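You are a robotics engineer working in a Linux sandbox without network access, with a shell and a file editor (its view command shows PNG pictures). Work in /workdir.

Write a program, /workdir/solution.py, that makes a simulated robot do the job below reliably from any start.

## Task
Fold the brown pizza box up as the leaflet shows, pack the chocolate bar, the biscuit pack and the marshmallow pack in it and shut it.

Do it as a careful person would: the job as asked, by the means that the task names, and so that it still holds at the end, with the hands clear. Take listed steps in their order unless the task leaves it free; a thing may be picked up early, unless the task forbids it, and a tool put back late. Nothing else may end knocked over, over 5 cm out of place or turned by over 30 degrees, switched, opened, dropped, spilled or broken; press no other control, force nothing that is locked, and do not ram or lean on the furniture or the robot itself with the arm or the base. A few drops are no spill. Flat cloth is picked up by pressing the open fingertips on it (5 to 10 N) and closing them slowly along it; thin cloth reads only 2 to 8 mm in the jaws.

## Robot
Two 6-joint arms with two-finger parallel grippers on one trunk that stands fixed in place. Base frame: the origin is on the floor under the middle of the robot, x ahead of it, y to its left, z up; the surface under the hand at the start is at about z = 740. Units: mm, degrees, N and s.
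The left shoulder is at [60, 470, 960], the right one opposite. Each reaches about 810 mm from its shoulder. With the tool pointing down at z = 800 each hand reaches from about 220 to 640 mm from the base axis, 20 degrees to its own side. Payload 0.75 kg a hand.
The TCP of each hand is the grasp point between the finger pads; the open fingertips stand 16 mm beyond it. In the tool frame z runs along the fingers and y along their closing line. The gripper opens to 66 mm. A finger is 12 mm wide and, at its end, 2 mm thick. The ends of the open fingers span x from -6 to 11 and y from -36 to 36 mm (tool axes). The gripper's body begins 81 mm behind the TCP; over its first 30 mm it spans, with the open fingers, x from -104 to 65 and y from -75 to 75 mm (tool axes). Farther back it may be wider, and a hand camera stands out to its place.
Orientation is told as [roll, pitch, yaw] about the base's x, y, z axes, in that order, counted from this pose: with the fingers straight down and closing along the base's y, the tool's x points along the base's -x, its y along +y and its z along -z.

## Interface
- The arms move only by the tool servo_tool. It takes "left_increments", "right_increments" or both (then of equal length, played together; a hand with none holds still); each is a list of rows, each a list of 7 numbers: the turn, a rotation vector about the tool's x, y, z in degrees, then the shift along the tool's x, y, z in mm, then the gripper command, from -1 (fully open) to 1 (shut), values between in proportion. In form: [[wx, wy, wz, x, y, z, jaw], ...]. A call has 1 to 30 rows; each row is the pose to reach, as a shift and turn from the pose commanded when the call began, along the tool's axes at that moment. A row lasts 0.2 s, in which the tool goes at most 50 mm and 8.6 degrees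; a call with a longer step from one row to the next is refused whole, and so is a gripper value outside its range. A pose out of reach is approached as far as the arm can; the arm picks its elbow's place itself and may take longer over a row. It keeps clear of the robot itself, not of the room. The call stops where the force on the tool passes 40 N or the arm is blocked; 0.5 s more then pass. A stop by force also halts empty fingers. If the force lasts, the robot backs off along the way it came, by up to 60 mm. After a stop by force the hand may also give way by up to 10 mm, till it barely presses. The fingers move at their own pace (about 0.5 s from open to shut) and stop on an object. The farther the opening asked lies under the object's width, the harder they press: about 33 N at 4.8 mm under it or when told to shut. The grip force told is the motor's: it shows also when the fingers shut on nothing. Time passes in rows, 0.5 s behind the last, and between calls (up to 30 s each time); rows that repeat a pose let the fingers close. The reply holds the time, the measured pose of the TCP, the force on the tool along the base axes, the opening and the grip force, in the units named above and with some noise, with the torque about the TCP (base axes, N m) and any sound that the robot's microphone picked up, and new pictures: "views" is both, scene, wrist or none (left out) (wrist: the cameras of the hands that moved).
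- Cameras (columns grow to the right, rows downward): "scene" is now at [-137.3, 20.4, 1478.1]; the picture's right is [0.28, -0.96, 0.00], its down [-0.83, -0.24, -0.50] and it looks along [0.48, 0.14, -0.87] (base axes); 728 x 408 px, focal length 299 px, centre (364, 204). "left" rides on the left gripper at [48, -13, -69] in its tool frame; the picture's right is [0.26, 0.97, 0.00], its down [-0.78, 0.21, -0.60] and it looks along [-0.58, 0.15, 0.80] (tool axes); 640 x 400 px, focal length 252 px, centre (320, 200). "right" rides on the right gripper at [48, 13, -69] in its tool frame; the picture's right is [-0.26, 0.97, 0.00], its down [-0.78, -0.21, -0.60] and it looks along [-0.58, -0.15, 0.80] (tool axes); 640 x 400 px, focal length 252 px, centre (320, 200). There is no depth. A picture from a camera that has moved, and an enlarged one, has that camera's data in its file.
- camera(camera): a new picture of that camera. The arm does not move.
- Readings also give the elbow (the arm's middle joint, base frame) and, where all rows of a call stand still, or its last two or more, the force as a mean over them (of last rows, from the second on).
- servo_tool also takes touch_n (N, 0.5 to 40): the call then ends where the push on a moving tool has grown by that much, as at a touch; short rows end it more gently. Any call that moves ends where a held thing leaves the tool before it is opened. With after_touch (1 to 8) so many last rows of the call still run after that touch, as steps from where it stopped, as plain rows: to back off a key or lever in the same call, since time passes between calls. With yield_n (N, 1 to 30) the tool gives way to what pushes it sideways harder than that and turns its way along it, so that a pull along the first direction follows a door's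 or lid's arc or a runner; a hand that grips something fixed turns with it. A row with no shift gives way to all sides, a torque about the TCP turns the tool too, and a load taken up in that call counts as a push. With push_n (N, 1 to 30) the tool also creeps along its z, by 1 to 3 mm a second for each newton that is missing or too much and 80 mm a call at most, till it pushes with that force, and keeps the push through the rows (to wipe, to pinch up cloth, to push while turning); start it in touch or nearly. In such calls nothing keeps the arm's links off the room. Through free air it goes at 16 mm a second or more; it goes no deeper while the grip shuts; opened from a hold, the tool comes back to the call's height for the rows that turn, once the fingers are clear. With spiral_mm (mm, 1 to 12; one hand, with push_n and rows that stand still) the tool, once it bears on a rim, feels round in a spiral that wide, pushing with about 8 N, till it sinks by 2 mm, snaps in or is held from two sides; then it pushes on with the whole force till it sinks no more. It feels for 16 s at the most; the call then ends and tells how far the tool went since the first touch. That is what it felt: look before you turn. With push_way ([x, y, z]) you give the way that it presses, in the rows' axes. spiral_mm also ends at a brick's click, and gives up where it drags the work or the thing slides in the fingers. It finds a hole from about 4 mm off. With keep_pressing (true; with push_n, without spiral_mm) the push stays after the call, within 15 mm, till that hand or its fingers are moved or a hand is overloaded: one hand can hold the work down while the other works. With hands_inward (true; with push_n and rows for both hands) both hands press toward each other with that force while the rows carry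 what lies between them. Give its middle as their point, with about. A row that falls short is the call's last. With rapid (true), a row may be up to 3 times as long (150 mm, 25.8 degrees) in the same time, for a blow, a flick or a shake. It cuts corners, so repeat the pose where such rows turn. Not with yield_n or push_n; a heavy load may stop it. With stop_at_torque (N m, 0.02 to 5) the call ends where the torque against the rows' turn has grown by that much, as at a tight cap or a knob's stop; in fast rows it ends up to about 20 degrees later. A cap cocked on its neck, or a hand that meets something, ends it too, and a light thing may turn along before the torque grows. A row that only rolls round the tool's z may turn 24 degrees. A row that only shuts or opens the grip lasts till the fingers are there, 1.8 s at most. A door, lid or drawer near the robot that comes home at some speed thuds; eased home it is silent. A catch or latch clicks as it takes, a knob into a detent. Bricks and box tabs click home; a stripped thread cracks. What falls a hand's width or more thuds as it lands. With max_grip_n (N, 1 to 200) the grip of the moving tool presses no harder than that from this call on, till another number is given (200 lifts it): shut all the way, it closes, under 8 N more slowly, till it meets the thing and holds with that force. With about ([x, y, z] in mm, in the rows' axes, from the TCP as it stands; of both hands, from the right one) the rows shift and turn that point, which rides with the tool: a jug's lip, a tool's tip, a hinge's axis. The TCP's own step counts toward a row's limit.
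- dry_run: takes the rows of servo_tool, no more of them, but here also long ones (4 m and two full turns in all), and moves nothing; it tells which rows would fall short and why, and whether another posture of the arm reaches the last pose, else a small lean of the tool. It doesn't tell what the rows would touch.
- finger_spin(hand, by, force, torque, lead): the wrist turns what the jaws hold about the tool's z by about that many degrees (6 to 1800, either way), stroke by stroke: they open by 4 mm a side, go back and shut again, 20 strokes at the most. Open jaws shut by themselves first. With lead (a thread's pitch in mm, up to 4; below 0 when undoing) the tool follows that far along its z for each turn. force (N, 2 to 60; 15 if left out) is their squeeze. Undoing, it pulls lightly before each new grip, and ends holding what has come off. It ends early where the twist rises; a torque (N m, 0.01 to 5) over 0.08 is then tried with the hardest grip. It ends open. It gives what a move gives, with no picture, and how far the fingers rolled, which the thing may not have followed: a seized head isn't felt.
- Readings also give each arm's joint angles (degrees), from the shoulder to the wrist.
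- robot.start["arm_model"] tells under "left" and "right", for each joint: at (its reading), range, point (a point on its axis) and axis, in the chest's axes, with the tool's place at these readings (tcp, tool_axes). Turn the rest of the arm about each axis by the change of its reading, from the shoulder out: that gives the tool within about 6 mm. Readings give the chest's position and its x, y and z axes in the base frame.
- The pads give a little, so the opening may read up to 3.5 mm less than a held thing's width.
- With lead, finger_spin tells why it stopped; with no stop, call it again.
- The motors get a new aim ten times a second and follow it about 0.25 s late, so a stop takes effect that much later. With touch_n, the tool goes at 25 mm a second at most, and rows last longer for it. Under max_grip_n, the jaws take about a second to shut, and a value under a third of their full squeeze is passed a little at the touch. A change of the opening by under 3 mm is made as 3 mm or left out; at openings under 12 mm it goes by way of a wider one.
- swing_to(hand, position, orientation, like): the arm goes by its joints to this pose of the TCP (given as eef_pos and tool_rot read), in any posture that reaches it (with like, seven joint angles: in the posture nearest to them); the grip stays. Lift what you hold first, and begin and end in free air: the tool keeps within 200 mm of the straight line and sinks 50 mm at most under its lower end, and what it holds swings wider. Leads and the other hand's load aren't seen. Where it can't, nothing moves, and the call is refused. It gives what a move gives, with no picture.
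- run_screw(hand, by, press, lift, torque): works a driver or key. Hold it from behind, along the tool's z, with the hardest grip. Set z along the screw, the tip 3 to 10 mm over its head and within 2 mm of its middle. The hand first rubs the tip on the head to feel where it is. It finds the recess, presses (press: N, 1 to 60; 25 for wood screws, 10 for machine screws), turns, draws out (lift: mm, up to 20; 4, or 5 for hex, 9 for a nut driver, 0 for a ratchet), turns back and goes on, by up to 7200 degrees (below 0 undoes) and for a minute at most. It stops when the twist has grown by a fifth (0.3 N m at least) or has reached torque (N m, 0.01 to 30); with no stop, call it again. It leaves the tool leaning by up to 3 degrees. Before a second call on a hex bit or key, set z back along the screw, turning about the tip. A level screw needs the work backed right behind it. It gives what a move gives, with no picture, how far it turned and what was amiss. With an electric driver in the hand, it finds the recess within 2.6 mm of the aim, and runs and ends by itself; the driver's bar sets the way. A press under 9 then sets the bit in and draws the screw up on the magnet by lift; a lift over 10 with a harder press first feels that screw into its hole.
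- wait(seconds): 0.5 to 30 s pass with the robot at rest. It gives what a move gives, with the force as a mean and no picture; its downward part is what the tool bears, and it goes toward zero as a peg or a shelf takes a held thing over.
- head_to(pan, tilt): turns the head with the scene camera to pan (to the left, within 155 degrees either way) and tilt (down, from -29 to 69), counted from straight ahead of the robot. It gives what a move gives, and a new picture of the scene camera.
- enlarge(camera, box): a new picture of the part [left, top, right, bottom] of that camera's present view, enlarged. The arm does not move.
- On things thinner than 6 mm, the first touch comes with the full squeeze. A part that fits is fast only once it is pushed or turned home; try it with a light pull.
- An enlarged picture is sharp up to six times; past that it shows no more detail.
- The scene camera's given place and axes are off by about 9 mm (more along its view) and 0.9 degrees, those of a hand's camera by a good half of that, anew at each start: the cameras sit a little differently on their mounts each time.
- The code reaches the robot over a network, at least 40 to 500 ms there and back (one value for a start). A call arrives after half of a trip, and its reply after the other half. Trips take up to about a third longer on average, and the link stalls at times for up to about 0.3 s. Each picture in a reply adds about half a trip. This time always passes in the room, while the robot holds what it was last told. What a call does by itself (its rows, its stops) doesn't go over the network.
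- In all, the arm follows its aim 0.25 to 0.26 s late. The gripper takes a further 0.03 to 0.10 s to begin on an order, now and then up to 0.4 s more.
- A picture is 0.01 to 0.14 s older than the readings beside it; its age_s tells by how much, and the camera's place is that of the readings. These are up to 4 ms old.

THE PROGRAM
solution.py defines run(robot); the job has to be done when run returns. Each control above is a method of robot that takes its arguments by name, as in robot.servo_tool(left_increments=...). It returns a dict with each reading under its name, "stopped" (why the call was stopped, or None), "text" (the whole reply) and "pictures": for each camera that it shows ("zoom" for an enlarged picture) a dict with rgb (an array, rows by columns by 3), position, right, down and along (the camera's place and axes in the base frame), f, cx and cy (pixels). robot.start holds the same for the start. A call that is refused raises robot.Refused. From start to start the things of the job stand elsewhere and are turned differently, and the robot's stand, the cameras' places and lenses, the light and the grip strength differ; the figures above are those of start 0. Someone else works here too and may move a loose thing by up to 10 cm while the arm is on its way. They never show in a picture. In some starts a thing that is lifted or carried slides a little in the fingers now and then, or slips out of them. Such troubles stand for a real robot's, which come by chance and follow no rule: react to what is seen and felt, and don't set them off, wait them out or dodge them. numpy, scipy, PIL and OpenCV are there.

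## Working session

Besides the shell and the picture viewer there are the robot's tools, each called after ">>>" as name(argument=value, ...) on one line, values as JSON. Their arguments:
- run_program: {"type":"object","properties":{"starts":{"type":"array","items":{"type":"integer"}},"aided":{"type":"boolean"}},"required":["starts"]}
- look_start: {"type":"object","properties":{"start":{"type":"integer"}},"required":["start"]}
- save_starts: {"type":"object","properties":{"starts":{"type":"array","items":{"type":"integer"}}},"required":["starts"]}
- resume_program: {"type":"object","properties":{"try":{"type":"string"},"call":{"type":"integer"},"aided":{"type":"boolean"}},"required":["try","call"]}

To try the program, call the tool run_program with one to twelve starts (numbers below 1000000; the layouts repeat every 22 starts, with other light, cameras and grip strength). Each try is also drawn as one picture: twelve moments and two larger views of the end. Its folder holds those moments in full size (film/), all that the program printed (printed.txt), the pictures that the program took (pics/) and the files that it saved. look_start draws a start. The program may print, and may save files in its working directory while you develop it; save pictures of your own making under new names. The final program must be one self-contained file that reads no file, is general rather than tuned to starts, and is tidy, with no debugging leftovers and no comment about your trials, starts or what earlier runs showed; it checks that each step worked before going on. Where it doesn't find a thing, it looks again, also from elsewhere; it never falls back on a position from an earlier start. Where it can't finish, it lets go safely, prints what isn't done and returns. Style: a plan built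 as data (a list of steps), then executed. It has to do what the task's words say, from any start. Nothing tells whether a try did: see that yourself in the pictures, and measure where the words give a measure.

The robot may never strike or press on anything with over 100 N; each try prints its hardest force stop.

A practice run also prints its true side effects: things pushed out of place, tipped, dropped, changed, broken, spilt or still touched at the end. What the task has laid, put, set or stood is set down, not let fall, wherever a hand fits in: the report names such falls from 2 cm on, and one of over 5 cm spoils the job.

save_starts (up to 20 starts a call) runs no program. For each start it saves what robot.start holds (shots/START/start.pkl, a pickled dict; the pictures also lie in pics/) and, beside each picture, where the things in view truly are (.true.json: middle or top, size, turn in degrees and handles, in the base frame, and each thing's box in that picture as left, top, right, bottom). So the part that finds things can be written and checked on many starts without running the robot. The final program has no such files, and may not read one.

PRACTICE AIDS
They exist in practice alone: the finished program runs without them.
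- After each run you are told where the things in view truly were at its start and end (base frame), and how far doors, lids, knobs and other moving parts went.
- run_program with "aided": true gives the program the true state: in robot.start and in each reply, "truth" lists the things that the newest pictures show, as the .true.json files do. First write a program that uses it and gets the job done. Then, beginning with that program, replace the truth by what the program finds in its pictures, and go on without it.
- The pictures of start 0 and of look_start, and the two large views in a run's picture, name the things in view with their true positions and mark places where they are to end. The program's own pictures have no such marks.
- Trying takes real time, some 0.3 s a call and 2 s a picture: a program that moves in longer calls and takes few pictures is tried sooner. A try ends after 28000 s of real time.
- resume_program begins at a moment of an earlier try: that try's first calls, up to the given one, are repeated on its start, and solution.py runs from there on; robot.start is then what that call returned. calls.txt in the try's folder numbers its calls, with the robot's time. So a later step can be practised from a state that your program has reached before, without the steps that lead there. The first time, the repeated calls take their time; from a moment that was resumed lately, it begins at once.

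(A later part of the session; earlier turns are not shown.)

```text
truly, at the start (base frame, mm): brown pizza box middle [372.0, -40.0, 741.0], turned 157.0 degrees; chocolate bar middle [275.0, 259.0, 748.0], turned -108.0 degrees; brown pizza box inside top [371.0, -41.0, 743.0], turned 157.0 degrees; biscuit pack middle [449.0, 408.0, 751.0], turned -81.0 degrees; marshmallow pack middle [431.0, 251.0, 751.0], turned 173.0 degrees; brown pizza box back wall middle [324.0, -152.0, 741.0], turned to -0.0 degrees (shut 90.0, open 0.0); brown pizza box right side middle [264.0, 6.0, 741.0], turned to 0.0 degrees (shut 90.0, open 0.0); brown pizza box left side middle [479.0, -86.0, 741.0], turned to 0.0 degrees (shut 90.0, open 0.0); brown pizza box right back ear middle [216.0, -106.0, 741.0], turned to 0.0 degrees (shut 90.0, open 0.0); brown pizza box front wall middle [420.0, 73.0, 741.0], turned to -0.0 degrees (shut 90.0, open 0.0); brown pizza box inner wall middle [442.0, 126.0, 741.0], turned to 0.0 degrees (shut 90.0, open 0.0); brown pizza box right front ear middle [312.0, 119.0, 741.0], turned to -0.0 degrees (shut 90.0, open 0.0); brown pizza box left back ear middle [431.0, -198.0, 741.0], turned to 0.0 degrees (shut 90.0, open 0.0); brown pizza box wall top middle [431.0, 99.0, 741.0], turned to -0.0 degrees (shut 90.0, open 0.0); brown pizza box left front ear middle [527.0, 27.0, 741.0], turned to -0.0 degrees (shut 90.0, open 0.0); brown pizza box lid middle [278.0, -260.0, 741.0], turned to -0.0 degrees (shut 90.0, open 0.0)
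truly, at the end (base frame, mm): brown pizza box middle [428.0, -36.0, 741.0], turned 178.0 degrees; chocolate bar middle [482.0, -41.0, 751.0], turned -91.0 degrees; brown pizza box inside top [428.0, -38.0, 743.0], turned 178.0 degrees; biscuit pack middle [436.0, -39.0, 754.0], turned 89.0 degrees; marshmallow pack middle [431.0, 251.0, 751.0], turned 173.0 degrees; brown pizza box lid flap middle [418.0, -356.0, 849.0], turned to 51.0 degrees (shut 90.0, open 0.0); brown pizza box right lid wing middle [336.0, -258.0, 815.0], turned to 96.5 degrees (shut 90.0, open 0.0); brown pizza box lid middle [421.0, -265.0, 796.0], turned to -2.3 degrees (shut 90.0, open 0.0); brown pizza box left lid wing middle [507.0, -263.0, 816.0], turned to 92.4 degrees (shut 90.0, open 0.0); brown pizza box right back ear middle [361.0, -130.0, 767.0], turned to 84.2 degrees (shut 90.0, open 0.0); brown pizza box back wall middle [424.0, -156.0, 752.0], turned to 23.7 degrees (shut 90.0, open 0.0); brown pizza box wall top middle [431.0, 57.0, 792.0], turned to 92.3 degrees (shut 90.0, open 0.0); brown pizza box front wall middle [431.0, 61.0, 767.0], turned to 89.5 degrees (shut 90.0, open 0.0); brown pizza box inner wall middle [430.0, 54.0, 767.0], turned to 86.9 degrees (shut 90.0, open 0.0); brown pizza box left back ear middle [488.0, -134.0, 767.0], turned to 84.4 degrees (shut 90.0, open 0.0)
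truly, parts that move: brown pizza box back wall turns from 90 (shut) to 0 (open) degrees: -0 at the start, -2.3 to 90.5 on the way, 23.7 at the end; brown pizza box right side turns from 90 (shut) to 0 (open) degrees: 0 at the start, 0 to 161.7 on the way, 89.6 at the end; brown pizza box left side turns from 90 (shut) to 0 (open) degrees: 0 at the start, 0 to 162.1 on the way, 89.5 at the end; brown pizza box right back ear turns from 90 (shut) to 0 (open) degrees: 0 at the start, -76.3 to 153 on the way, 84.2 at the end; brown pizza box front wall turns from 90 (shut) to 0 (open) degrees: -0 at the start, -0.1 to 90.6 on the way, 89.5 at the end; brown pizza box inner wall turns from 90 (shut) to 0 (open) degrees: 0 at the start, 0 to 123.9 on the way, 86.9 at the end; brown pizza box right front ear turns from 90 (shut) to 0 (open) degrees: -0 at the start, -75.9 to 150.8 on the way, 89.6 at the end; brown pizza box left back ear turns from 90 (shut) to 0 (open) degrees: 0 at the start, -77.7 to 153.4 on the way, 84.4 at the end
pack the biscuit pack: the biscuit pack is no longer where it was
pack the marshmallow pack: a move ended early: left hand out of reach, approached as far as the arm can: row 30 (row 30: joint 2, 6 at its end (1 is at the shoulder); short by 13.0 mm and 6.0 degrees)
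pack the marshmallow pack: a move ended early: left hand out of reach, approached as far as the arm can: row 30 (row 30: joint 2, 6 at its end (1 is at the shoulder); short by 14.0 mm and 6.0 degrees)
pack the marshmallow pack: the marshmallow pack is not to be seen
pack the marshmallow pack: a move ended early: left hand out of reach, approached as far as the arm can: row 3 (row 3: joint 2 at its end (1 is at the shoulder); short by 14.0 mm and 6.0 degrees)
Not done: pack the marshmallow pack; shut the lid and tuck its flap in

start 204: the program ran to its end; ended at 1248 s after 502 calls; force stops 0; side effects: none; picture: runs/091_start204/film.png
truly, at the start (base frame, mm): brown pizza box middle [389.0, -4.0, 741.0], turned 165.0 degrees; chocolate bar middle [344.0, 293.0, 748.0], turned 112.0 degrees; brown pizza box inside top [388.0, -6.0, 743.0], turned 165.0 degrees; biscuit pack middle [452.0, 337.0, 751.0], turned -85.0 degrees; marshmallow pack middle [551.0, 293.0, 751.0], turned 95.0 degrees; brown pizza box right side middle [276.0, 27.0, 741.0], turned to -0.0 degrees (shut 90.0, open 0.0); brown pizza box right back ear middle [244.0, -91.0, 741.0], turned to 0.0 degrees (shut 90.0, open 0.0); brown pizza box back wall middle [357.0, -122.0, 741.0], turned to -0.0 degrees (shut 90.0, open 0.0); brown pizza box right front ear middle [308.0, 145.0, 741.0], turned to -0.0 degrees (shut 90.0, open 0.0); brown pizza box front wall middle [421.0, 114.0, 741.0], turned to -0.0 degrees (shut 90.0, open 0.0); brown pizza box wall top middle [428.0, 142.0, 741.0], turned to -0.0 degrees (shut 90.0, open 0.0); brown pizza box left side middle [502.0, -35.0, 741.0], turned to 0.0 degrees (shut 90.0, open 0.0); brown pizza box right lid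 wing middle [222.0, -210.0, 741.0], turned to 0.0 degrees (shut 90.0, open 0.0); brown pizza box inner wall middle [436.0, 169.0, 741.0], turned to 0.0 degrees (shut 90.0, open 0.0); brown pizza box left back ear middle [470.0, -152.0, 741.0], turned to 0.0 degrees (shut 90.0, open 0.0); brown pizza box lid middle [326.0, -235.0, 741.0], turned to -0.0 degrees (shut 90.0, open 0.0)
truly, at the end (base frame, mm): brown pizza box middle [436.0, -34.0, 741.0], turned 178.0 degrees; chocolate bar middle [488.0, -38.0, 751.0], turned -90.0 degrees; biscuit pack middle [446.0, -36.0, 754.0], turned -91.0 degrees; marshmallow pack middle [395.0, -33.0, 754.0], turned 89.0 degrees; brown pizza box wall top middle [438.0, 60.0, 793.0], turned to 88.8 degrees (shut 90.0, open 0.0); brown pizza box right back ear middle [369.0, -125.0, 767.0], turned to 89.5 degrees (shut 90.0, open 0.0); brown pizza box front wall middle [439.0, 63.0, 767.0], turned to 89.4 degrees (shut 90.0, open 0.0); brown pizza box back wall middle [433.0, -131.0, 767.0], turned to 87.5 degrees (shut 90.0, open 0.0); brown pizza box inner wall middle [438.0, 56.0, 768.0], turned to 90.4 degrees (shut 90.0, open 0.0); brown pizza box lid flap middle [438.0, 51.0, 771.0], turned to 87.1 degrees (shut 90.0, open 0.0); brown pizza box left back ear middle [496.0, -129.0, 767.0], turned to 89.5 degrees (shut 90.0, open 0.0)
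truly, parts that move: brown pizza box right side turns from 90 (shut) to 0 (open) degrees: -0 at the start, -0 to 159.5 on the way, 89.1 at the end; brown pizza box right back ear turns from 90 (shut) to 0 (open) degrees: 0 at the start, -68.9 to 150.5 on the way, 89.5 at the end; brown pizza box back wall turns from 90 (shut) to 0 (open) degrees: -0 at the start, -2.3 to 90.5 on the way, 87.5 at the end; brown pizza box right front ear turns from 90 (shut) to 0 (open) degrees: -0 at the start, -68.5 to 148.1 on the way, 89.6 at the end; brown pizza box front wall turns from 90 (shut) to 0 (open) degrees: -0 at the start, -0.1 to 90.6 on the way, 89.4 at the end; brown pizza box wall top turns from 90 (shut) to 0 (open) degrees: -0 at the start, -0.8 to 90.3 on the way, 88.8 at the end; brown pizza box left side turns from 90 (shut) to 0 (open) degrees: 0 at the start, 0 to 150.2 on the way, 89.8 at the end; brown pizza box right lid wing turns from 90 (shut) to 0 (open) degrees: 0 at the start, 0 to 159.6 on the way, 93.7 at the end
The box is folded, packed and shut.

start 205: the program ran to its end; ended at 1253 s after 483 calls; force stops 0; side effects: none; picture: runs/091_start205/film.png
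truly, at the start (base frame, mm): brown pizza box middle [466.0, -68.0, 741.0], turned -179.0 degrees; chocolate bar middle [562.0, 355.0, 748.0], turned 2.0 degrees; brown pizza box inside top [466.0, -70.0, 743.0], turned -179.0 degrees; biscuit pack middle [369.0, 295.0, 751.0], turned -180.0 degrees; marshmallow pack middle [568.0, 227.0, 751.0], turned -14.0 degrees; brown pizza box right front ear middle [347.0, 52.0, 741.0], turned to -0.0 degrees (shut 90.0, open 0.0); brown pizza box right side middle [349.0, -70.0, 741.0], turned to 0.0 degrees (shut 90.0, open 0.0); brown pizza box front wall middle [464.0, 54.0, 741.0], turned to -0.0 degrees (shut 90.0, open 0.0); brown pizza box right back ear middle [352.0, -192.0, 741.0], turned to 0.0 degrees (shut 90.0, open 0.0); brown pizza box wall top middle [464.0, 83.0, 741.0], turned to -0.0 degrees (shut 90.0, open 0.0); brown pizza box inner wall middle [463.0, 112.0, 741.0], turned to 0.0 degrees (shut 90.0, open 0.0); brown pizza box back wall middle [469.0, -190.0, 741.0], turned to -0.0 degrees (shut 90.0, open 0.0); brown pizza box left front ear middle [581.0, 57.0, 741.0], turned to -0.0 degrees (shut 90.0, open 0.0); brown pizza box left side middle [584.0, -66.0, 741.0], turned to 0.0 degrees (shut 90.0, open 0.0); brown pizza box right lid wing middle [364.0, -313.0, 741.0], turned to 0.0 degrees (shut 90.0, open 0.0)
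truly, at the end (base frame, mm): brown pizza box middle [428.0, -35.0, 741.0], turned 180.0 degrees; chocolate bar middle [481.0, -42.0, 751.0], turned -89.0 degrees; marshmallow pack middle [385.0, -41.0, 754.0], turned -90.0 degrees; brown pizza box right back ear middle [365.0, -129.0, 767.0], turned to 89.4 degrees (shut 90.0, open 0.0); brown pizza box wall top middle [428.0, 58.0, 793.0], turned to 88.4 degrees (shut 90.0, open 0.0); brown pizza box back wall middle [428.0, -133.0, 767.0], turned to 87.5 degrees (shut 90.0, open 0.0); brown pizza box front wall middle [428.0, 62.0, 767.0], turned to 89.4 degrees (shut 90.0, open 0.0); brown pizza box inner wall middle [428.0, 55.0, 768.0], turned to 90.8 degrees (shut 90.0, open 0.0); brown pizza box lid flap middle [428.0, 50.0, 772.0], turned to 87.3 degrees (shut 90.0, open 0.0); brown pizza box left back ear middle [491.0, -129.0, 767.0], turned to 89.5 degrees (shut 90.0, open 0.0)
truly, parts that move: brown pizza box right front ear turns from 90 (shut) to 0 (open) degrees: -0 at the start, -72.9 to 149.6 on the way, 89.6 at the end; brown pizza box right side turns from 90 (shut) to 0 (open) degrees: 0 at the start, 0 to 160.8 on the way, 89.2 at the end; brown pizza box front wall turns from 90 (shut) to 0 (open) degrees: -0 at the start, -0.1 to 90.6 on the way, 89.4 at the end; brown pizza box right back ear turns from 90 (shut) to 0 (open) degrees: 0 at the start, -73.3 to 152 on the way, 89.4 at the end; brown pizza box wall top turns from 90 (shut) to 0 (open) degrees: -0 at the start, -0 to 89.9 on the way, 88.4 at the end; brown pizza box inner wall turns from 90 (shut) to 0 (open) degrees: 0 at the start, -0.1 to 122.4 on the way, 90.8 at the end; brown pizza box back wall turns from 90 (shut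) to 0 (open) degrees: -0 at the start, -2.2 to 90.5 on the way, 87.5 at the end; brown pizza box left front ear turns from 90 (shut) to 0 (open) degrees: -0 at the start, -68.3 to 154.3 on the way, 89.6 at the end
The box is folded, packed and shut.

start 207: the program ran to its end; ended at 1319 s after 483 calls; force stops 0; side effects: none; picture: runs/091_start207/film.png
truly, at the start (base frame, mm): brown pizza box middle [386.0, -4.0, 741.0], turned 172.0 degrees; chocolate bar middle [321.0, 344.0, 748.0], turned -156.0 degrees; brown pizza box inside top [386.0, -6.0, 743.0], turned 172.0 degrees; biscuit pack middle [450.0, 285.0, 751.0], turned -88.0 degrees; marshmallow pack middle [565.0, 338.0, 751.0], turned 79.0 degrees; brown pizza box right side middle [270.0, 11.0, 741.0], turned to -0.0 degrees (shut 90.0, open 0.0); brown pizza box back wall middle [370.0, -126.0, 741.0], turned to -0.0 degrees (shut 90.0, open 0.0); brown pizza box right back ear middle [254.0, -109.0, 741.0], turned to 0.0 degrees (shut 90.0, open 0.0); brown pizza box left side middle [503.0, -20.0, 741.0], turned to 0.0 degrees (shut 90.0, open 0.0); brown pizza box front wall middle [403.0, 117.0, 741.0], turned to -0.0 degrees (shut 90.0, open 0.0); brown pizza box left back ear middle [486.0, -141.0, 741.0], turned to 0.0 degrees (shut 90.0, open 0.0); brown pizza box right front ear middle [287.0, 133.0, 741.0], turned to -0.0 degrees (shut 90.0, open 0.0); brown pizza box wall top middle [407.0, 145.0, 741.0], turned to -0.0 degrees (shut 90.0, open 0.0); brown pizza box lid middle [354.0, -241.0, 741.0], turned to -0.0 degrees (shut 90.0, open 0.0); brown pizza box right lid wing middle [247.0, -230.0, 741.0], turned to 0.0 degrees (shut 90.0, open 0.0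); brown pizza box inner wall middle [411.0, 174.0, 741.0], turned to 0.0 degrees (shut 90.0, open 0.0)
truly, at the end (base frame, mm): brown pizza box middle [427.0, -42.0, 741.0], turned 179.0 degrees; chocolate bar middle [477.0, -48.0, 751.0], turned -91.0 degrees; biscuit pack middle [436.0, -49.0, 754.0], turned -91.0 degrees; marshmallow pack middle [383.0, -43.0, 754.0], turned 89.0 degrees; brown pizza box right back ear middle [362.0, -134.0, 767.0], turned to 89.5 degrees (shut 90.0, open 0.0); brown pizza box back wall middle [426.0, -139.0, 767.0], turned to 87.5 degrees (shut 90.0, open 0.0); brown pizza box wall top middle [428.0, 52.0, 793.0], turned to 88.1 degrees (shut 90.0, open 0.0); brown pizza box front wall middle [428.0, 55.0, 767.0], turned to 89.4 degrees (shut 90.0, open 0.0); brown pizza box inner wall middle [428.0, 48.0, 768.0], turned to 91.1 degrees (shut 90.0, open 0.0); brown pizza box lid flap middle [428.0, 44.0, 771.0], turned to 87.2 degrees (shut 90.0, open 0.0)
truly, parts that move: brown pizza box right side turns from 90 (shut) to 0 (open) degrees: -0 at the start, -0 to 161.9 on the way, 89.1 at the end; brown pizza box back wall turns from 90 (shut) to 0 (open) degrees: -0 at the start, -2.2 to 90.5 on the way, 87.5 at the end; brown pizza box right back ear turns from 90 (shut) to 0 (open) degrees: 0 at the start, -77 to 151.9 on the way, 89.5 at the end; brown pizza box left side turns from 90 (shut) to 0 (open) degrees: 0 at the start, 0 to 159.5 on the way, 89.9 at the end; brown pizza box front wall turns from 90 (shut) to 0 (open) degrees: -0 at the start, -0.1 to 90.6 on the way, 89.4 at the end; brown pizza box left back ear turns from 90 (shut) to 0 (open) degrees: 0 at the start, -66.8 to 154.4 on the way, 89.5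 at the end; brown pizza box right front ear turns from 90 (shut) to 0 (open) degrees: -0 at the start, -76.6 to 150 on the way, 89.6 at the end; brown pizza box wall top turns from 90 (shut) to 0 (open) degrees: -0 at the start, -0 to 89.7 on the way, 88.1 at the end
The box is folded, packed and shut.

start 208: the program ran to its end; ended at 1307 s after 508 calls; force stops 0; side effects: none; picture: runs/091_start208/film.png
truly, at the start (base frame, mm): brown pizza box middle [385.0, -90.0, 741.0], turned -157.0 degrees; chocolate bar middle [309.0, 230.0, 748.0], turned -4.0 degrees; brown pizza box inside top [386.0, -92.0, 743.0], turned -157.0 degrees; biscuit pack middle [371.0, 362.0, 751.0], turned -153.0 degrees; marshmallow pack middle [451.0, 258.0, 751.0], turned -4.0 degrees; brown pizza box front wall middle [337.0, 22.0, 741.0], turned to -0.0 degrees (shut 90.0, open 0.0); brown pizza box wall top middle [326.0, 49.0, 741.0], turned to -0.0 degrees (shut 90.0, open 0.0); brown pizza box inner wall middle [314.0, 75.0, 741.0], turned to 0.0 degrees (shut 90.0, open 0.0); brown pizza box right front ear middle [229.0, -24.0, 741.0], turned to -0.0 degrees (shut 90.0, open 0.0); brown pizza box right side middle [277.0, -136.0, 741.0], turned to 0.0 degrees (shut 90.0, open 0.0); brown pizza box left front ear middle [445.0, 68.0, 741.0], turned to -0.0 degrees (shut 90.0, open 0.0); brown pizza box left side middle [493.0, -44.0, 741.0], turned to 0.0 degrees (shut 90.0, open 0.0); brown pizza box back wall middle [433.0, -203.0, 741.0], turned to -0.0 degrees (shut 90.0, open 0.0); brown pizza box right back ear middle [325.0, -248.0, 741.0], turned to 0.0 degrees (shut 90.0, open 0.0); brown pizza box left back ear middle [540.0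, -156.0, 741.0], turned to 0.0 degrees (shut 90.0, open 0.0); brown pizza box lid middle [479.0, -310.0, 741.0], turned to -0.0 degrees (shut 90.0, open 0.0)
truly, at the end (base frame, mm): brown pizza box middle [429.0, -46.0, 741.0], turned 176.0 degrees; chocolate bar middle [481.0, -54.0, 751.0], turned 87.0 degrees; biscuit pack middle [440.0, -52.0, 754.0], turned -93.0 degrees; marshmallow pack middle [386.0, -45.0, 754.0], turned 86.0 degrees; brown pizza box right back ear middle [360.0, -135.0, 767.0], turned to 89.4 degrees (shut 90.0, open 0.0); brown pizza box wall top middle [435.0, 47.0, 793.0], turned to 87.9 degrees (shut 90.0, open 0.0); brown pizza box back wall middle [422.0, -144.0, 767.0], turned to 87.5 degrees (shut 90.0, open 0.0); brown pizza box front wall middle [435.0, 51.0, 767.0], turned to 89.4 degrees (shut 90.0, open 0.0); brown pizza box inner wall middle [434.0, 43.0, 768.0], turned to 91.3 degrees (shut 90.0, open 0.0); brown pizza box lid flap middle [434.0, 39.0, 771.0], turned to 87.2 degrees (shut 90.0, open 0.0)
truly, parts that move: brown pizza box front wall turns from 90 (shut) to 0 (open) degrees: -0 at the start, -0.3 to 90.6 on the way, 89.4 at the end; brown pizza box wall top turns from 90 (shut) to 0 (open) degrees: -0 at the start, -0.3 to 89.5 on the way, 87.9 at the end; brown pizza box inner wall turns from 90 (shut) to 0 (open) degrees: 0 at the start, -0.1 to 121.9 on the way, 91.3 at the end; brown pizza box right front ear turns from 90 (shut) to 0 (open) degrees: -0 at the start, -73.4 to 149.2 on the way, 89.6 at the end; brown pizza box right side turns from 90 (shut) to 0 (open) degrees: 0 at the start, 0 to 161 on the way, 89 at the end; brown pizza box left front ear turns from 90 (shut) to 0 (open)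 degrees: -0 at the start, -71 to 153.4 on the way, 89.6 at the end; brown pizza box left side turns from 90 (shut) to 0 (open) degrees: 0 at the start, 0 to 160.4 on the way, 90 at the end; brown pizza box back wall turns from 90 (shut) to 0 (open) degrees: -0 at the start, -2.3 to 90.5 on the way, 87.5 at the end
The box is folded, packed and shut.

start 209: the program ran to its end; ended at 1509 s after 656 calls; force stops 1, the hardest at 40 N; side effects: none; picture: runs/091_start209/film.png
truly, at the start (base frame, mm): brown pizza box middle [438.0, -28.0, 741.0], turned 166.0 degrees; chocolate bar middle [262.0, 233.0, 748.0], turned -74.0 degrees; brown pizza box inside top [438.0, -30.0, 743.0], turned 166.0 degrees; biscuit pack middle [394.0, 261.0, 751.0], turned -110.0 degrees; marshmallow pack middle [570.0, 266.0, 751.0], turned 161.0 degrees; brown pizza box right side middle [325.0, 1.0, 741.0], turned to 0.0 degrees (shut 90.0, open 0.0); brown pizza box right back ear middle [295.0, -117.0, 741.0], turned to 0.0 degrees (shut 90.0, open 0.0); brown pizza box back wall middle [408.0, -147.0, 741.0], turned to -0.0 degrees (shut 90.0, open 0.0); brown pizza box inner wall middle [483.0, 146.0, 741.0], turned to 0.0 degrees (shut 90.0, open 0.0); brown pizza box wall top middle [476.0, 118.0, 741.0], turned to 0.0 degrees (shut 90.0, open 0.0); brown pizza box right front ear middle [356.0, 120.0, 741.0], turned to -0.0 degrees (shut 90.0, open 0.0); brown pizza box front wall middle [469.0, 90.0, 741.0], turned to -0.0 degrees (shut 90.0, open 0.0); brown pizza box left side middle [552.0, -58.0, 741.0], turned to 0.0 degrees (shut 90.0, open 0.0); brown pizza box right lid wing middle [274.0, -237.0, 741.0], turned to 0.0 degrees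 (shut 90.0, open 0.0); brown pizza box left back ear middle [521.0, -175.0, 741.0], turned to 0.0 degrees (shut 90.0, open 0.0); brown pizza box lid middle [379.0, -260.0, 741.0], turned to -0.0 degrees (shut 90.0, open 0.0)
truly, at the end (base frame, mm): brown pizza box middle [420.0, -37.0, 741.0], turned 179.0 degrees; chocolate bar middle [473.0, -42.0, 751.0], turned 90.0 degrees; marshmallow pack middle [376.0, -41.0, 754.0], turned 89.0 degrees; brown pizza box wall top middle [422.0, 56.0, 793.0], turned to 88.8 degrees (shut 90.0, open 0.0); brown pizza box back wall middle [418.0, -135.0, 767.0], turned to 87.6 degrees (shut 90.0, open 0.0); brown pizza box front wall middle [422.0, 59.0, 767.0], turned to 89.4 degrees (shut 90.0, open 0.0); brown pizza box inner wall middle [422.0, 52.0, 768.0], turned to 90.4 degrees (shut 90.0, open 0.0); brown pizza box lid flap middle [422.0, 48.0, 770.0], turned to 87.0 degrees (shut 90.0, open 0.0); brown pizza box left back ear middle [481.0, -132.0, 767.0], turned to 89.4 degrees (shut 90.0, open 0.0)
truly, parts that move: brown pizza box right side turns from 90 (shut) to 0 (open) degrees: 0 at the start, 0 to 153.5 on the way, 89.1 at the end; brown pizza box right back ear turns from 90 (shut) to 0 (open) degrees: 0 at the start, -48 to 153 on the way, 89.4 at the end; brown pizza box back wall turns from 90 (shut) to 0 (open) degrees: -0 at the start, -2.2 to 90.5 on the way, 87.6 at the end; brown pizza box inner wall turns from 90 (shut) to 0 (open) degrees: 0 at the start, -0.1 to 121.8 on the way, 90.4 at the end; brown pizza box wall top turns from 90 (shut) to 0 (open) degrees: 0 at the start, 0 to 90.4 on the way, 88.8 at the end; brown pizza box right front ear turns from 90 (shut) to 0 (open) degrees: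 -0 at the start, -47.6 to 149.6 on the way, 89.6 at the end; brown pizza box front wall turns from 90 (shut) to 0 (open) degrees: -0 at the start, -0.1 to 90.6 on the way, 89.4 at the end; brown pizza box left side turns from 90 (shut) to 0 (open) degrees: 0 at the start, 0 to 160.2 on the way, 89.3 at the end
stand the right side up: a move ended early: stopped in row 9 (right hand): the force on the tool passed its limit at 40 N (the readings are from after the stop); the commanded pose is now the measured one
fold the left wing: the left wing does not stay upright
pack the chocolate bar: the chocolate bar is no longer where it was
pack the chocolate bar: the chocolate bar is not to be seen
pack the chocolate bar: the chocolate bar is not to be seen
The box is folded, packed and shut.

start 210: the program ran to its end; ended at 1308 s after 552 calls; force stops 0; side effects: none; picture: runs/091_start210/film.png
truly, at the start (base frame, mm): brown pizza box middle [370.0, -39.0, 741.0], turned -173.0 degrees; chocolate bar middle [311.0, 282.0, 748.0], turned -68.0 degrees; brown pizza box inside top [370.0, -41.0, 743.0], turned -173.0 degrees; biscuit pack middle [531.0, 270.0, 751.0], turned 97.0 degrees; marshmallow pack middle [622.0, 261.0, 751.0], turned -104.0 degrees; brown pizza box right side middle [253.0, -54.0, 741.0], turned to -0.0 degrees (shut 90.0, open 0.0); brown pizza box right front ear middle [238.0, 68.0, 741.0], turned to -0.0 degrees (shut 90.0, open 0.0); brown pizza box front wall middle [354.0, 82.0, 741.0], turned to -0.0 degrees (shut 90.0, open 0.0); brown pizza box wall top middle [351.0, 111.0, 741.0], turned to -0.0 degrees (shut 90.0, open 0.0); brown pizza box inner wall middle [347.0, 139.0, 741.0], turned to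 0.0 degrees (shut 90.0, open 0.0); brown pizza box right back ear middle [269.0, -174.0, 741.0], turned to 0.0 degrees (shut 90.0, open 0.0); brown pizza box back wall middle [385.0, -160.0, 741.0], turned to -0.0 degrees (shut 90.0, open 0.0); brown pizza box left side middle [486.0, -24.0, 741.0], turned to 0.0 degrees (shut 90.0, open 0.0); brown pizza box left front ear middle [470.0, 98.0, 741.0], turned to -0.0 degrees (shut 90.0, open 0.0); brown pizza box left back ear middle [501.0, -145.0, 741.0], turned to 0.0 degrees (shut 90.0, open 0.0); brown pizza box right lid wing middle [294.0, -293.0, 741.0], turned to 0.0 degrees (shut 90.0, open 0.0)
truly, at the end (base frame, mm): brown pizza box middle [434.0, -39.0, 741.0], turned -180.0 degrees; chocolate bar middle [486.0, -43.0, 751.0], turned 91.0 degrees; brown pizza box inside top [434.0, -40.0, 743.0], turned -180.0 degrees; biscuit pack middle [445.0, -44.0, 754.0], turned 91.0 degrees; marshmallow pack middle [393.0, -44.0, 754.0], turned -90.0 degrees; brown pizza box right back ear middle [372.0, -132.0, 767.0], turned to 89.4 degrees (shut 90.0, open 0.0); brown pizza box wall top middle [434.0, 55.0, 793.0], turned to 87.7 degrees (shut 90.0, open 0.0); brown pizza box back wall middle [435.0, -136.0, 767.0], turned to 87.5 degrees (shut 90.0, open 0.0); brown pizza box front wall middle [434.0, 58.0, 767.0], turned to 89.4 degrees (shut 90.0, open 0.0); brown pizza box inner wall middle [434.0, 51.0, 768.0], turned to 91.4 degrees (shut 90.0, open 0.0); brown pizza box lid flap middle [434.0, 47.0, 770.0], turned to 86.9 degrees (shut 90.0, open 0.0)
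truly, parts that move: brown pizza box right side turns from 90 (shut) to 0 (open) degrees: -0 at the start, -0 to 160 on the way, 89.2 at the end; brown pizza box right front ear turns from 90 (shut) to 0 (open) degrees: -0 at the start, -70 to 148.7 on the way, 89.6 at the end; brown pizza box front wall turns from 90 (shut) to 0 (open) degrees: -0 at the start, -0.1 to 90.6 on the way, 89.4 at the end; brown pizza box wall top turns from 90 (shut) to 0 (open) degrees: -0 at the start, -0.2 to 89.2 on the way, 87.7 at the end; brown pizza box inner wall turns from 90 (shut) to 0 (open) degrees: 0 at the start, 0 to 122.4 on the way, 91.4 at the end; brown pizza box right back ear turns from 90 (shut) to 0 (open) degrees: 0 at the start, -70.4 to 151.8 on the way, 89.4 at the end; brown pizza box back wall turns from 90 (shut) to 0 (open) degrees: -0 at the start, -2.3 to 90.5 on the way, 87.5 at the end; brown pizza box left side turns from 90 (shut) to 0 (open) degrees: 0 at the start, 0 to 152.4 on the way, 89.7 at the end
stand the left side up: a move ended early: right hand out of reach, approached as far as the arm can: row 8 (row 8: joint 4 at its end (1 is at the shoulder); short by 6.0 mm and 1.0 degrees)
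pack the biscuit pack: the biscuit pack is no longer where it was
The box is folded, packed and shut.

start 211: the program ran to its end; ended at 1385 s after 533 calls; force stops 0; side effects: none; picture: runs/091_start211/film.png
truly, at the start (base frame, mm): brown pizza box middle [470.0, -28.0, 741.0], turned -162.0 degrees; chocolate bar middle [381.0, 236.0, 748.0], turned -177.0 degrees; brown pizza box inside top [471.0, -30.0, 743.0], turned -162.0 degrees; biscuit pack middle [485.0, 260.0, 751.0], turned -92.0 degrees; marshmallow pack middle [606.0, 256.0, 751.0], turned -36.0 degrees; brown pizza box right side middle [359.0, -64.0, 741.0], turned to 0.0 degrees (shut 90.0, open 0.0); brown pizza box right back ear middle [396.0, -180.0, 741.0], turned to 0.0 degrees (shut 90.0, open 0.0); brown pizza box right front ear middle [321.0, 53.0, 741.0], turned to -0.0 degrees (shut 90.0, open 0.0); brown pizza box inner wall middle [415.0, 143.0, 741.0], turned to 0.0 degrees (shut 90.0, open 0.0); brown pizza box wall top middle [424.0, 116.0, 741.0], turned to 0.0 degrees (shut 90.0, open 0.0); brown pizza box back wall middle [508.0, -144.0, 741.0], turned to -0.0 degrees (shut 90.0, open 0.0); brown pizza box front wall middle [433.0, 88.0, 741.0], turned to -0.0 degrees (shut 90.0, open 0.0); brown pizza box right lid wing middle [443.0, -292.0, 741.0], turned to 0.0 degrees (shut 90.0, open 0.0); brown pizza box left front ear middle [544.0, 125.0, 741.0], turned to -0.0 degrees (shut 90.0, open 0.0); brown pizza box left side middle [582.0, 8.0, 741.0], turned to 0.0 degrees (shut 90.0, open 0.0); brown pizza box lid middle [544.0, -256.0, 741.0], turned to -0.0 degrees (shut 90.0, open 0.0)
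truly, at the end (base frame, mm): brown pizza box middle [431.0, -38.0, 741.0], turned 179.0 degrees; chocolate bar middle [484.0, -43.0, 751.0], turned -89.0 degrees; marshmallow pack middle [389.0, -42.0, 754.0], turned -90.0 degrees; brown pizza box right back ear middle [367.0, -131.0, 767.0], turned to 89.4 degrees (shut 90.0, open 0.0); brown pizza box wall top middle [432.0, 56.0, 793.0], turned to 88.7 degrees (shut 90.0, open 0.0); brown pizza box back wall middle [430.0, -136.0, 767.0], turned to 87.5 degrees (shut 90.0, open 0.0); brown pizza box front wall middle [432.0, 59.0, 767.0], turned to 89.4 degrees (shut 90.0, open 0.0); brown pizza box inner wall middle [432.0, 52.0, 768.0], turned to 90.5 degrees (shut 90.0, open 0.0); brown pizza box lid flap middle [432.0, 47.0, 773.0], turned to 87.6 degrees (shut 90.0, open 0.0); brown pizza box left back ear middle [493.0, -132.0, 767.0], turned to 89.4 degrees (shut 90.0, open 0.0)
truly, parts that move: brown pizza box right side turns from 90 (shut) to 0 (open) degrees: 0 at the start, 0 to 160.3 on the way, 89.1 at the end; brown pizza box right back ear turns from 90 (shut) to 0 (open) degrees: 0 at the start, -71.9 to 150.5 on the way, 89.4 at the end; brown pizza box right front ear turns from 90 (shut) to 0 (open) degrees: -0 at the start, -71.5 to 150.1 on the way, 89.6 at the end; brown pizza box inner wall turns from 90 (shut) to 0 (open) degrees: 0 at the start, 0 to 122.5 on the way, 90.5 at the end; brown pizza box wall top turns from 90 (shut) to 0 (open) degrees: 0 at the start, -1.4 to 90.2 on the way, 88.7 at the end; brown pizza box back wall turns from 90 (shut) to 0 (open) degrees: -0 at the start, -2.2 to 90.5 on the way, 87.5 at the end; brown pizza box front wall turns from 90 (shut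) to 0 (open) degrees: -0 at the start, -0.1 to 90.6 on the way, 89.4 at the end; brown pizza box right lid wing turns from 90 (shut) to 0 (open) degrees: 0 at the start, 0 to 157.9 on the way, 92.8 at the end
pack the marshmallow pack: the marshmallow pack is no longer where it was
The box is folded, packed and shut.

start 212: the program ran to its end; ended at 1303 s after 528 calls; force stops 0; side effects: none; picture: runs/091_start212/film.png
truly, at the start (base frame, mm): brown pizza box middle [388.0, -52.0, 741.0], turned -176.0 degrees; chocolate bar middle [350.0, 333.0, 748.0], turned -100.0 degrees; brown pizza box inside top [388.0, -54.0, 743.0], turned -176.0 degrees; biscuit pack middle [461.0, 275.0, 751.0], turned -115.0 degrees; marshmallow pack middle [577.0, 292.0, 751.0], turned 71.0 degrees; brown pizza box right side middle [271.0, -61.0, 741.0], turned to 0.0 degrees (shut 90.0, open 0.0); brown pizza box right front ear middle [262.0, 61.0, 741.0], turned to -0.0 degrees (shut 90.0, open 0.0); brown pizza box inner wall middle [374.0, 127.0, 741.0], turned to 0.0 degrees (shut 90.0, open 0.0); brown pizza box front wall middle [379.0, 70.0, 741.0], turned to -0.0 degrees (shut 90.0, open 0.0); brown pizza box wall top middle [376.0, 98.0, 741.0], turned to -0.0 degrees (shut 90.0, open 0.0); brown pizza box right back ear middle [280.0, -183.0, 741.0], turned to 0.0 degrees (shut 90.0, open 0.0); brown pizza box back wall middle [397.0, -174.0, 741.0], turned to -0.0 degrees (shut 90.0, open 0.0); brown pizza box left front ear middle [495.0, 79.0, 741.0], turned to -0.0 degrees (shut 90.0, open 0.0); brown pizza box left side middle [505.0, -44.0, 741.0], turned to 0.0 degrees (shut 90.0, open 0.0); brown pizza box left back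 ear middle [514.0, -165.0, 741.0], turned to 0.0 degrees (shut 90.0, open 0.0); brown pizza box right lid wing middle [299.0, -303.0, 741.0], turned to 0.0 degrees (shut 90.0, open 0.0)
truly, at the end (base frame, mm): brown pizza box middle [426.0, -34.0, 741.0], turned 180.0 degrees; chocolate bar middle [476.0, -38.0, 751.0], turned -89.0 degrees; marshmallow pack middle [381.0, -35.0, 754.0], turned 90.0 degrees; brown pizza box wall top middle [427.0, 59.0, 793.0], turned to 88.8 degrees (shut 90.0, open 0.0); brown pizza box back wall middle [425.0, -132.0, 767.0], turned to 87.5 degrees (shut 90.0, open 0.0); brown pizza box front wall middle [427.0, 62.0, 767.0], turned to 89.4 degrees (shut 90.0, open 0.0); brown pizza box inner wall middle [427.0, 55.0, 768.0], turned to 90.4 degrees (shut 90.0, open 0.0); brown pizza box lid flap middle [426.0, 51.0, 772.0], turned to 87.4 degrees (shut 90.0, open 0.0); brown pizza box left back ear middle [488.0, -128.0, 767.0], turned to 89.5 degrees (shut 90.0, open 0.0)
truly, parts that move: brown pizza box right side turns from 90 (shut) to 0 (open) degrees: 0 at the start, 0 to 155.8 on the way, 89.5 at the end; brown pizza box right front ear turns from 90 (shut) to 0 (open) degrees: -0 at the start, -55.6 to 149.3 on the way, 89.6 at the end; brown pizza box inner wall turns from 90 (shut) to 0 (open) degrees: 0 at the start, -0.1 to 122.3 on the way, 90.4 at the end; brown pizza box front wall turns from 90 (shut) to 0 (open) degrees: -0 at the start, -0.1 to 90.6 on the way, 89.4 at the end; brown pizza box wall top turns from 90 (shut) to 0 (open) degrees: -0 at the start, -0.2 to 90.4 on the way, 88.8 at the end; brown pizza box right back ear turns from 90 (shut) to 0 (open) degrees: 0 at the start, -56 to 153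 on the way, 89.4 at the end; brown pizza box back wall turns from 90 (shut) to 0 (open) degrees: -0 at the start, -2.3 to 90.5 on the way, 87.5 at the end; brown pizza box left front ear turns from 90 (shut) to 0 (open) degrees: -0 at the start, -74.9 to 154.2 on the way, 89.6 at the end
fold the left wing: the left wing does not stay upright
The box is folded, packed and shut.
```

```bash
cd /workdir && cp solution.py tmp/solution_091.py && ls runs/091_start203 runs/091_start203/pics | tail -50 && tail -60 runs/091_start203/calls.txt | cut -c1-220
```

```text
560_left.json
560_left.png
561_left.json
561_left.png
564_left.json
564_left.png
565_zoom.json
565_zoom.png
569_zoom.json
569_zoom.png
570_scene.json
570_scene.png
571_left.json
571_left.png
572_left.json
572_left.png
575_zoom.json
575_zoom.png
576_scene.json
576_scene.png
577_left.json
577_left.png
578_left.json
578_left.png
582_left.json
582_left.png
583_zoom.json
583_zoom.png
587_zoom.json
587_zoom.png
588_scene.json
588_scene.png
592_zoom.json
592_zoom.png
593_scene.json
593_scene.png
597_zoom.json
597_zoom.png
598_scene.json
598_scene.png
599_scene.json
599_scene.png
600_scene.json
600_scene.png
602_zoom.json
602_zoom.png
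603_scene.json
603_scene.png
605_left.json
605_left.png
495 1170.0 s servo_tool
496 1176.0 s servo_tool
497 1176.3 s enlarge
498 1181.5 s servo_tool
499 1188.2 s servo_tool
500 1190.7 s servo_tool
501 1196.4 s servo_tool
502 1203.1 s servo_tool
503 1204.3 s servo_tool
504 1204.5 s enlarge
505 1207.0 s head_to
506 1213.0 s servo_tool
507 1214.7 s servo_tool
508 1216.5 s servo_tool
509 1221.0 s servo_tool
510 1226.5 s servo_tool
511 1226.8 s enlarge
512 1230.9 s servo_tool
513 1233.5 s servo_tool
514 1238.8 s servo_tool
515 1238.9 s enlarge
516 1240.6 s head_to
517 1245.5 s servo_tool
518 1247.1 s servo_tool
519 1250.1 s servo_tool
520 1253.8 s servo_tool
521 1253.9 s enlarge
522 1256.4 s head_to
523 1261.4 s servo_tool
524 1263.0 s servo_tool
525 1264.8 s servo_tool
526 1269.1 s servo_tool
527 1275.8 s servo_tool
528 1277.0 s servo_tool
529 1277.3 s enlarge
530 1281.8 s servo_tool
531 1284.4 s servo_tool
532 1289.7 s servo_tool
533 1289.9 s enlarge
534 1291.5 s head_to
535 1299.4 s servo_tool
536 1302.6 s servo_tool
537 1309.3 s servo_tool
538 1309.5 s enlarge
539 1311.8 s head_to
540 1319.7 s servo_tool
541 1322.7 s servo_tool
542 1329.4 s servo_tool
543 1329.6 s enlarge
544 1332.0 s head_to
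545 1333.6 s head_to
546 1335.4 s head_to
547 1336.9 s servo_tool
548 1337.0 s enlarge
549 1339.6 s head_to
550 1347.6 s servo_tool
551 1348.8 s servo_tool
552 1351.8 s servo_tool
553 1358.5 s servo_tool
554 1359.7 s servo_tool
```

View /workdir/runs/091_start203/film.png

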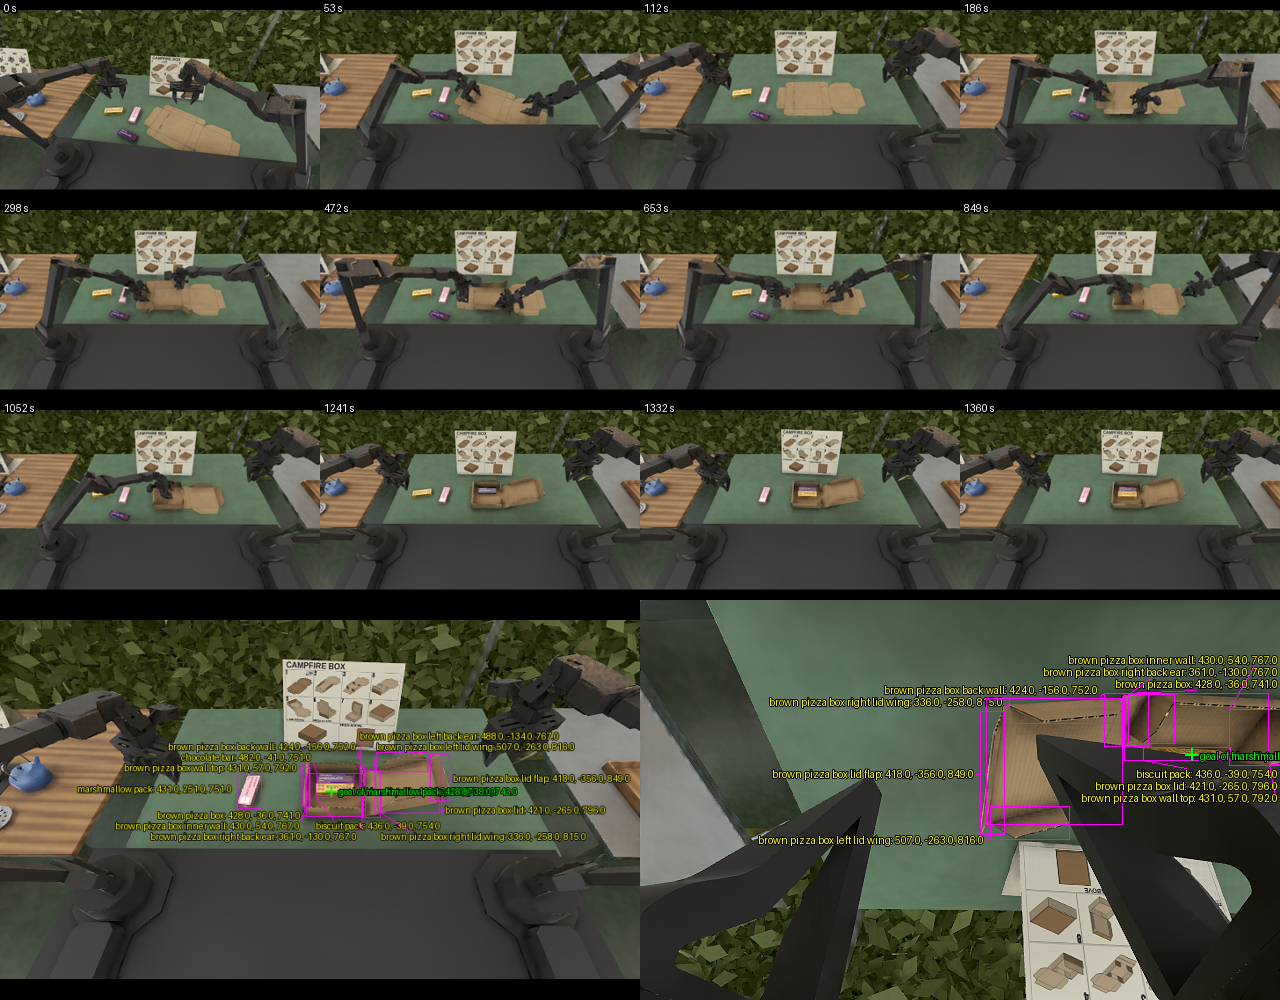

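```bash
cd /workdir && ls runs/091_start203 && cat runs/091_start203/pics/588_scene.json | head -c 900; echo; ls runs/091_start203/pics | grep scene.png | tr '\n' ' '; echo;  ls runs/091_start209/pics | grep scene.png | tr '\n' ' '; cat dev/hooks.py
```

```text
calls.txt
film
film.png
pics
printed.txt
solution.py
{"position": [-127.7, -0.1, 1485.0], "right": [-0.0016, -1.0, 0.0], "down": [-0.82, 0.0013, -0.5724], "along": [0.5724, -0.0009, -0.82], "f": 310.4, "cx": 364.0, "cy": 204.0, "age_s": 0.042}
000_scene.png 002_scene.png 003_scene.png 032_scene.png 559_scene.png 570_scene.png 576_scene.png 588_scene.png 593_scene.png 598_scene.png 599_scene.png 600_scene.png 603_scene.png 
000_scene.png 002_scene.png 003_scene.png 630_scene.png 636_scene.png 637_scene.png 638_scene.png 641_scene.png 642_scene.png 643_scene.png 646_scene.png 647_scene.png 659_scene.png 670_scene.png import pickle, traceback, base64
np.set_printoptions(precision=1, suppress=True, linewidth=220)
SHORT = {'front wall': 'front', 'wall top': 'rim', 'inner wall': 'inner', 'back wall': 'back', 'right lid wing': 'right wing', 'left lid wing': 'left wing', 'lid flap': 'flap', 'front flap': 'flap', 'tuck flap': 'flap'}
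def abbr(k): return ''.join(w[0] for w in k.split()) if ' ' in k else k
class Dev:
    def __init__(s): s.done = set(); s.n = 0; s.things = {}; s.f = open('log.txt', 'w'); s.fake = s.torque = False; s.reply = None
    def called(s, r):
        s.n += 1; t = r.get('truth')
        for x in (t['things'] if isinstance(t, dict) else t) if t else []:
            k = x['name'].replace('brown pizza box ', ''); s.things[SHORT.get(k, k)] = x
        heard = [l[:200] for l in r.get('text', '').split('\n') if l.strip() and not re.match(r'(time_s|left_|right_|chest|head pan|(left|right) joints allow|stopped|stops so far)', l)] if 'left_eef_pos' in r else []
        if heard: s.log('   TEXT', heard)
        if r.get('stopped'): s.log('   STOP', r['stopped'][:120])
    def log(s, *a): print(s.n, *a, file=s.f); s.f.flush()
    def true(s, k): return s.things['brown pizza box']['tilt'] if k == 'floor' and s.things else s.things[k]['now'] if k in s.things else np.nan
    def state(s, job, tag=''):
        e = job.eye; b = s.things.get('brown pizza box')
        s.log(tag, 'box', e.x[e.BOX], round(getattr(e, 'share', 0), 2), *([b['centre'], b['yaw'] % 360, b['tilt']] if b else []), ' '.join(f'{abbr(k)} {e.angle(k):.0f}~{e.doubt(k):.0f}/{s.true(k):.0f}' for k in NAMES if (abs(e.angle(k)) > 1 or abs(s.true(k)) > 1) and not abs(e.angle(k) - 90) + abs(s.true(k) - 90) < 3))
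    def hand(s, job, h, tag='', *panels):
        o, B = job.eye.box(); p, R = job.arms.pose(h); w = job.arms.width(h); g = job.arms.goal[h]
        s.log(tag, h[0], *[np.int32(np.round(B.T @ (p + R @ [low_corner(B.T @ R), k * w / 2, TIP_Z] - o))) for k in (-1, 1)], 'F', np.int32(B.T @ job.arms.force(h)), *(['T', np.int32(100 * B.T @ job.arms.torque(h))] if s.torque else []), 'w', w, 'g', job.arms.reply[h + '_grasp_force'], *[f'{abbr(k)} {s.true(k):.1f}' for k in panels]); s.save(job, f's{s.n:03d}')
    def trouble(s, job):
        e = traceback.format_exc(); s.log('TROUBLE', ' '.join(re.findall(r'line \d+, in (\w+)', e)), e.strip().split('\n')[-1][:200]); [s.hand(job, h, 'exc') for h in HANDS]; s.state(job)
    def keep(s, job, camera, picture, options):
        pic = dict(picture, rgb=cv2.imencode('.png', np.asarray(picture['rgb']))[1])
        pickle.dump(dict(camera=camera, picture=pic, reply={k: v for k, v in job.arms.reply.items() if k not in ('pictures', 'truth')}, options=options, things=s.things,
                         eye={a: b for a, b in vars(job.eye).items() if a != 'last'}), open(f'v{s.n:03d}_{camera}.pkl', 'wb'))
    def pack(s, k): t = s.things.get(k); return np.array([*t['centre'][:2], t['yaw']]) if t else None
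    def packed(s, name):
        s.done.add(name); t = s.things.get(name); b = s.things.get('brown pizza box')
        if t and b: s.log('packed', turn(-Z * b['yaw']) @ (np.array(t['centre']) - b['centre']), wrap(t['yaw'] - b['yaw']), t.get('tilt'))
    def look(s, job, h): job.arms.call('camera', camera=h)
    def draw(s, job):
        if s.fake: return
        view, x, goal, miss = job.eye.last; im = np.uint8(255 * (view.rgb / 255.) ** .7).copy(); pose, fr = job.eye.scene(view, x); im[view.hidden[::2, ::2] > 0, 2] |= 64
        for i, P in OUTLINES:
            Q = np.c_[P, np.full(len(P), 1.5)] @ fr[0][i].T + fr[1][i]
            if ((Q - pose[0]) @ pose[1][:, 2] > 10).all(): cv2.polylines(im, [np.int32(view.project(pose, Q) * 4)], True, (255, 0, 255), 1, cv2.LINE_AA, 2)
        for u, m in zip(goal, miss): cv2.circle(im, tuple(np.int32(u + .5).tolist()), 1, (255, 255, 0) if abs(m) < 1.5 else (255, 0, 0), -1)
        cv2.imwrite(f'fit{s.n:03d}_{view.camera}.jpg', im[:, :, ::-1])
    def save(s, job, k):
        if s.fake: return
        d = dict(n=s.n, things=s.things, eye={a: b for a, b in vars(job.eye).items() if a != 'last'}, goal={h: vars(g) for h, g in job.arms.goal.items()}, arms={a: getattr(job.arms, a) for a in ('sent', 'q', 'way')},
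                 job={a: b for a, b in vars(job).items() if a not in ('eye', 'arms') and not isinstance(b, View)})
        pickle.dump(d, open(f'ck{k:02d}.pkl' if isinstance(k, int) else k + '.pkl', 'wb'))
    def load(s, job, blob):
        d = pickle.loads(base64.b64decode(blob)); s.n = d['n']; s.things = d['things']; vars(job.eye).update(d['eye']); job.eye.gains.update({k:np.exp([BROWN[0]-v[0],0,BROWN[1]-v[1]]) for k,v in vars(job.eye).pop('card',{}).items()}); vars(job.arms).update(d['arms']); vars(job).update(d['job'])
        job.arms.goal = {h: Goal(**g) for h, g in d['goal'].items()}
DEV = Dev()
AID = False
```

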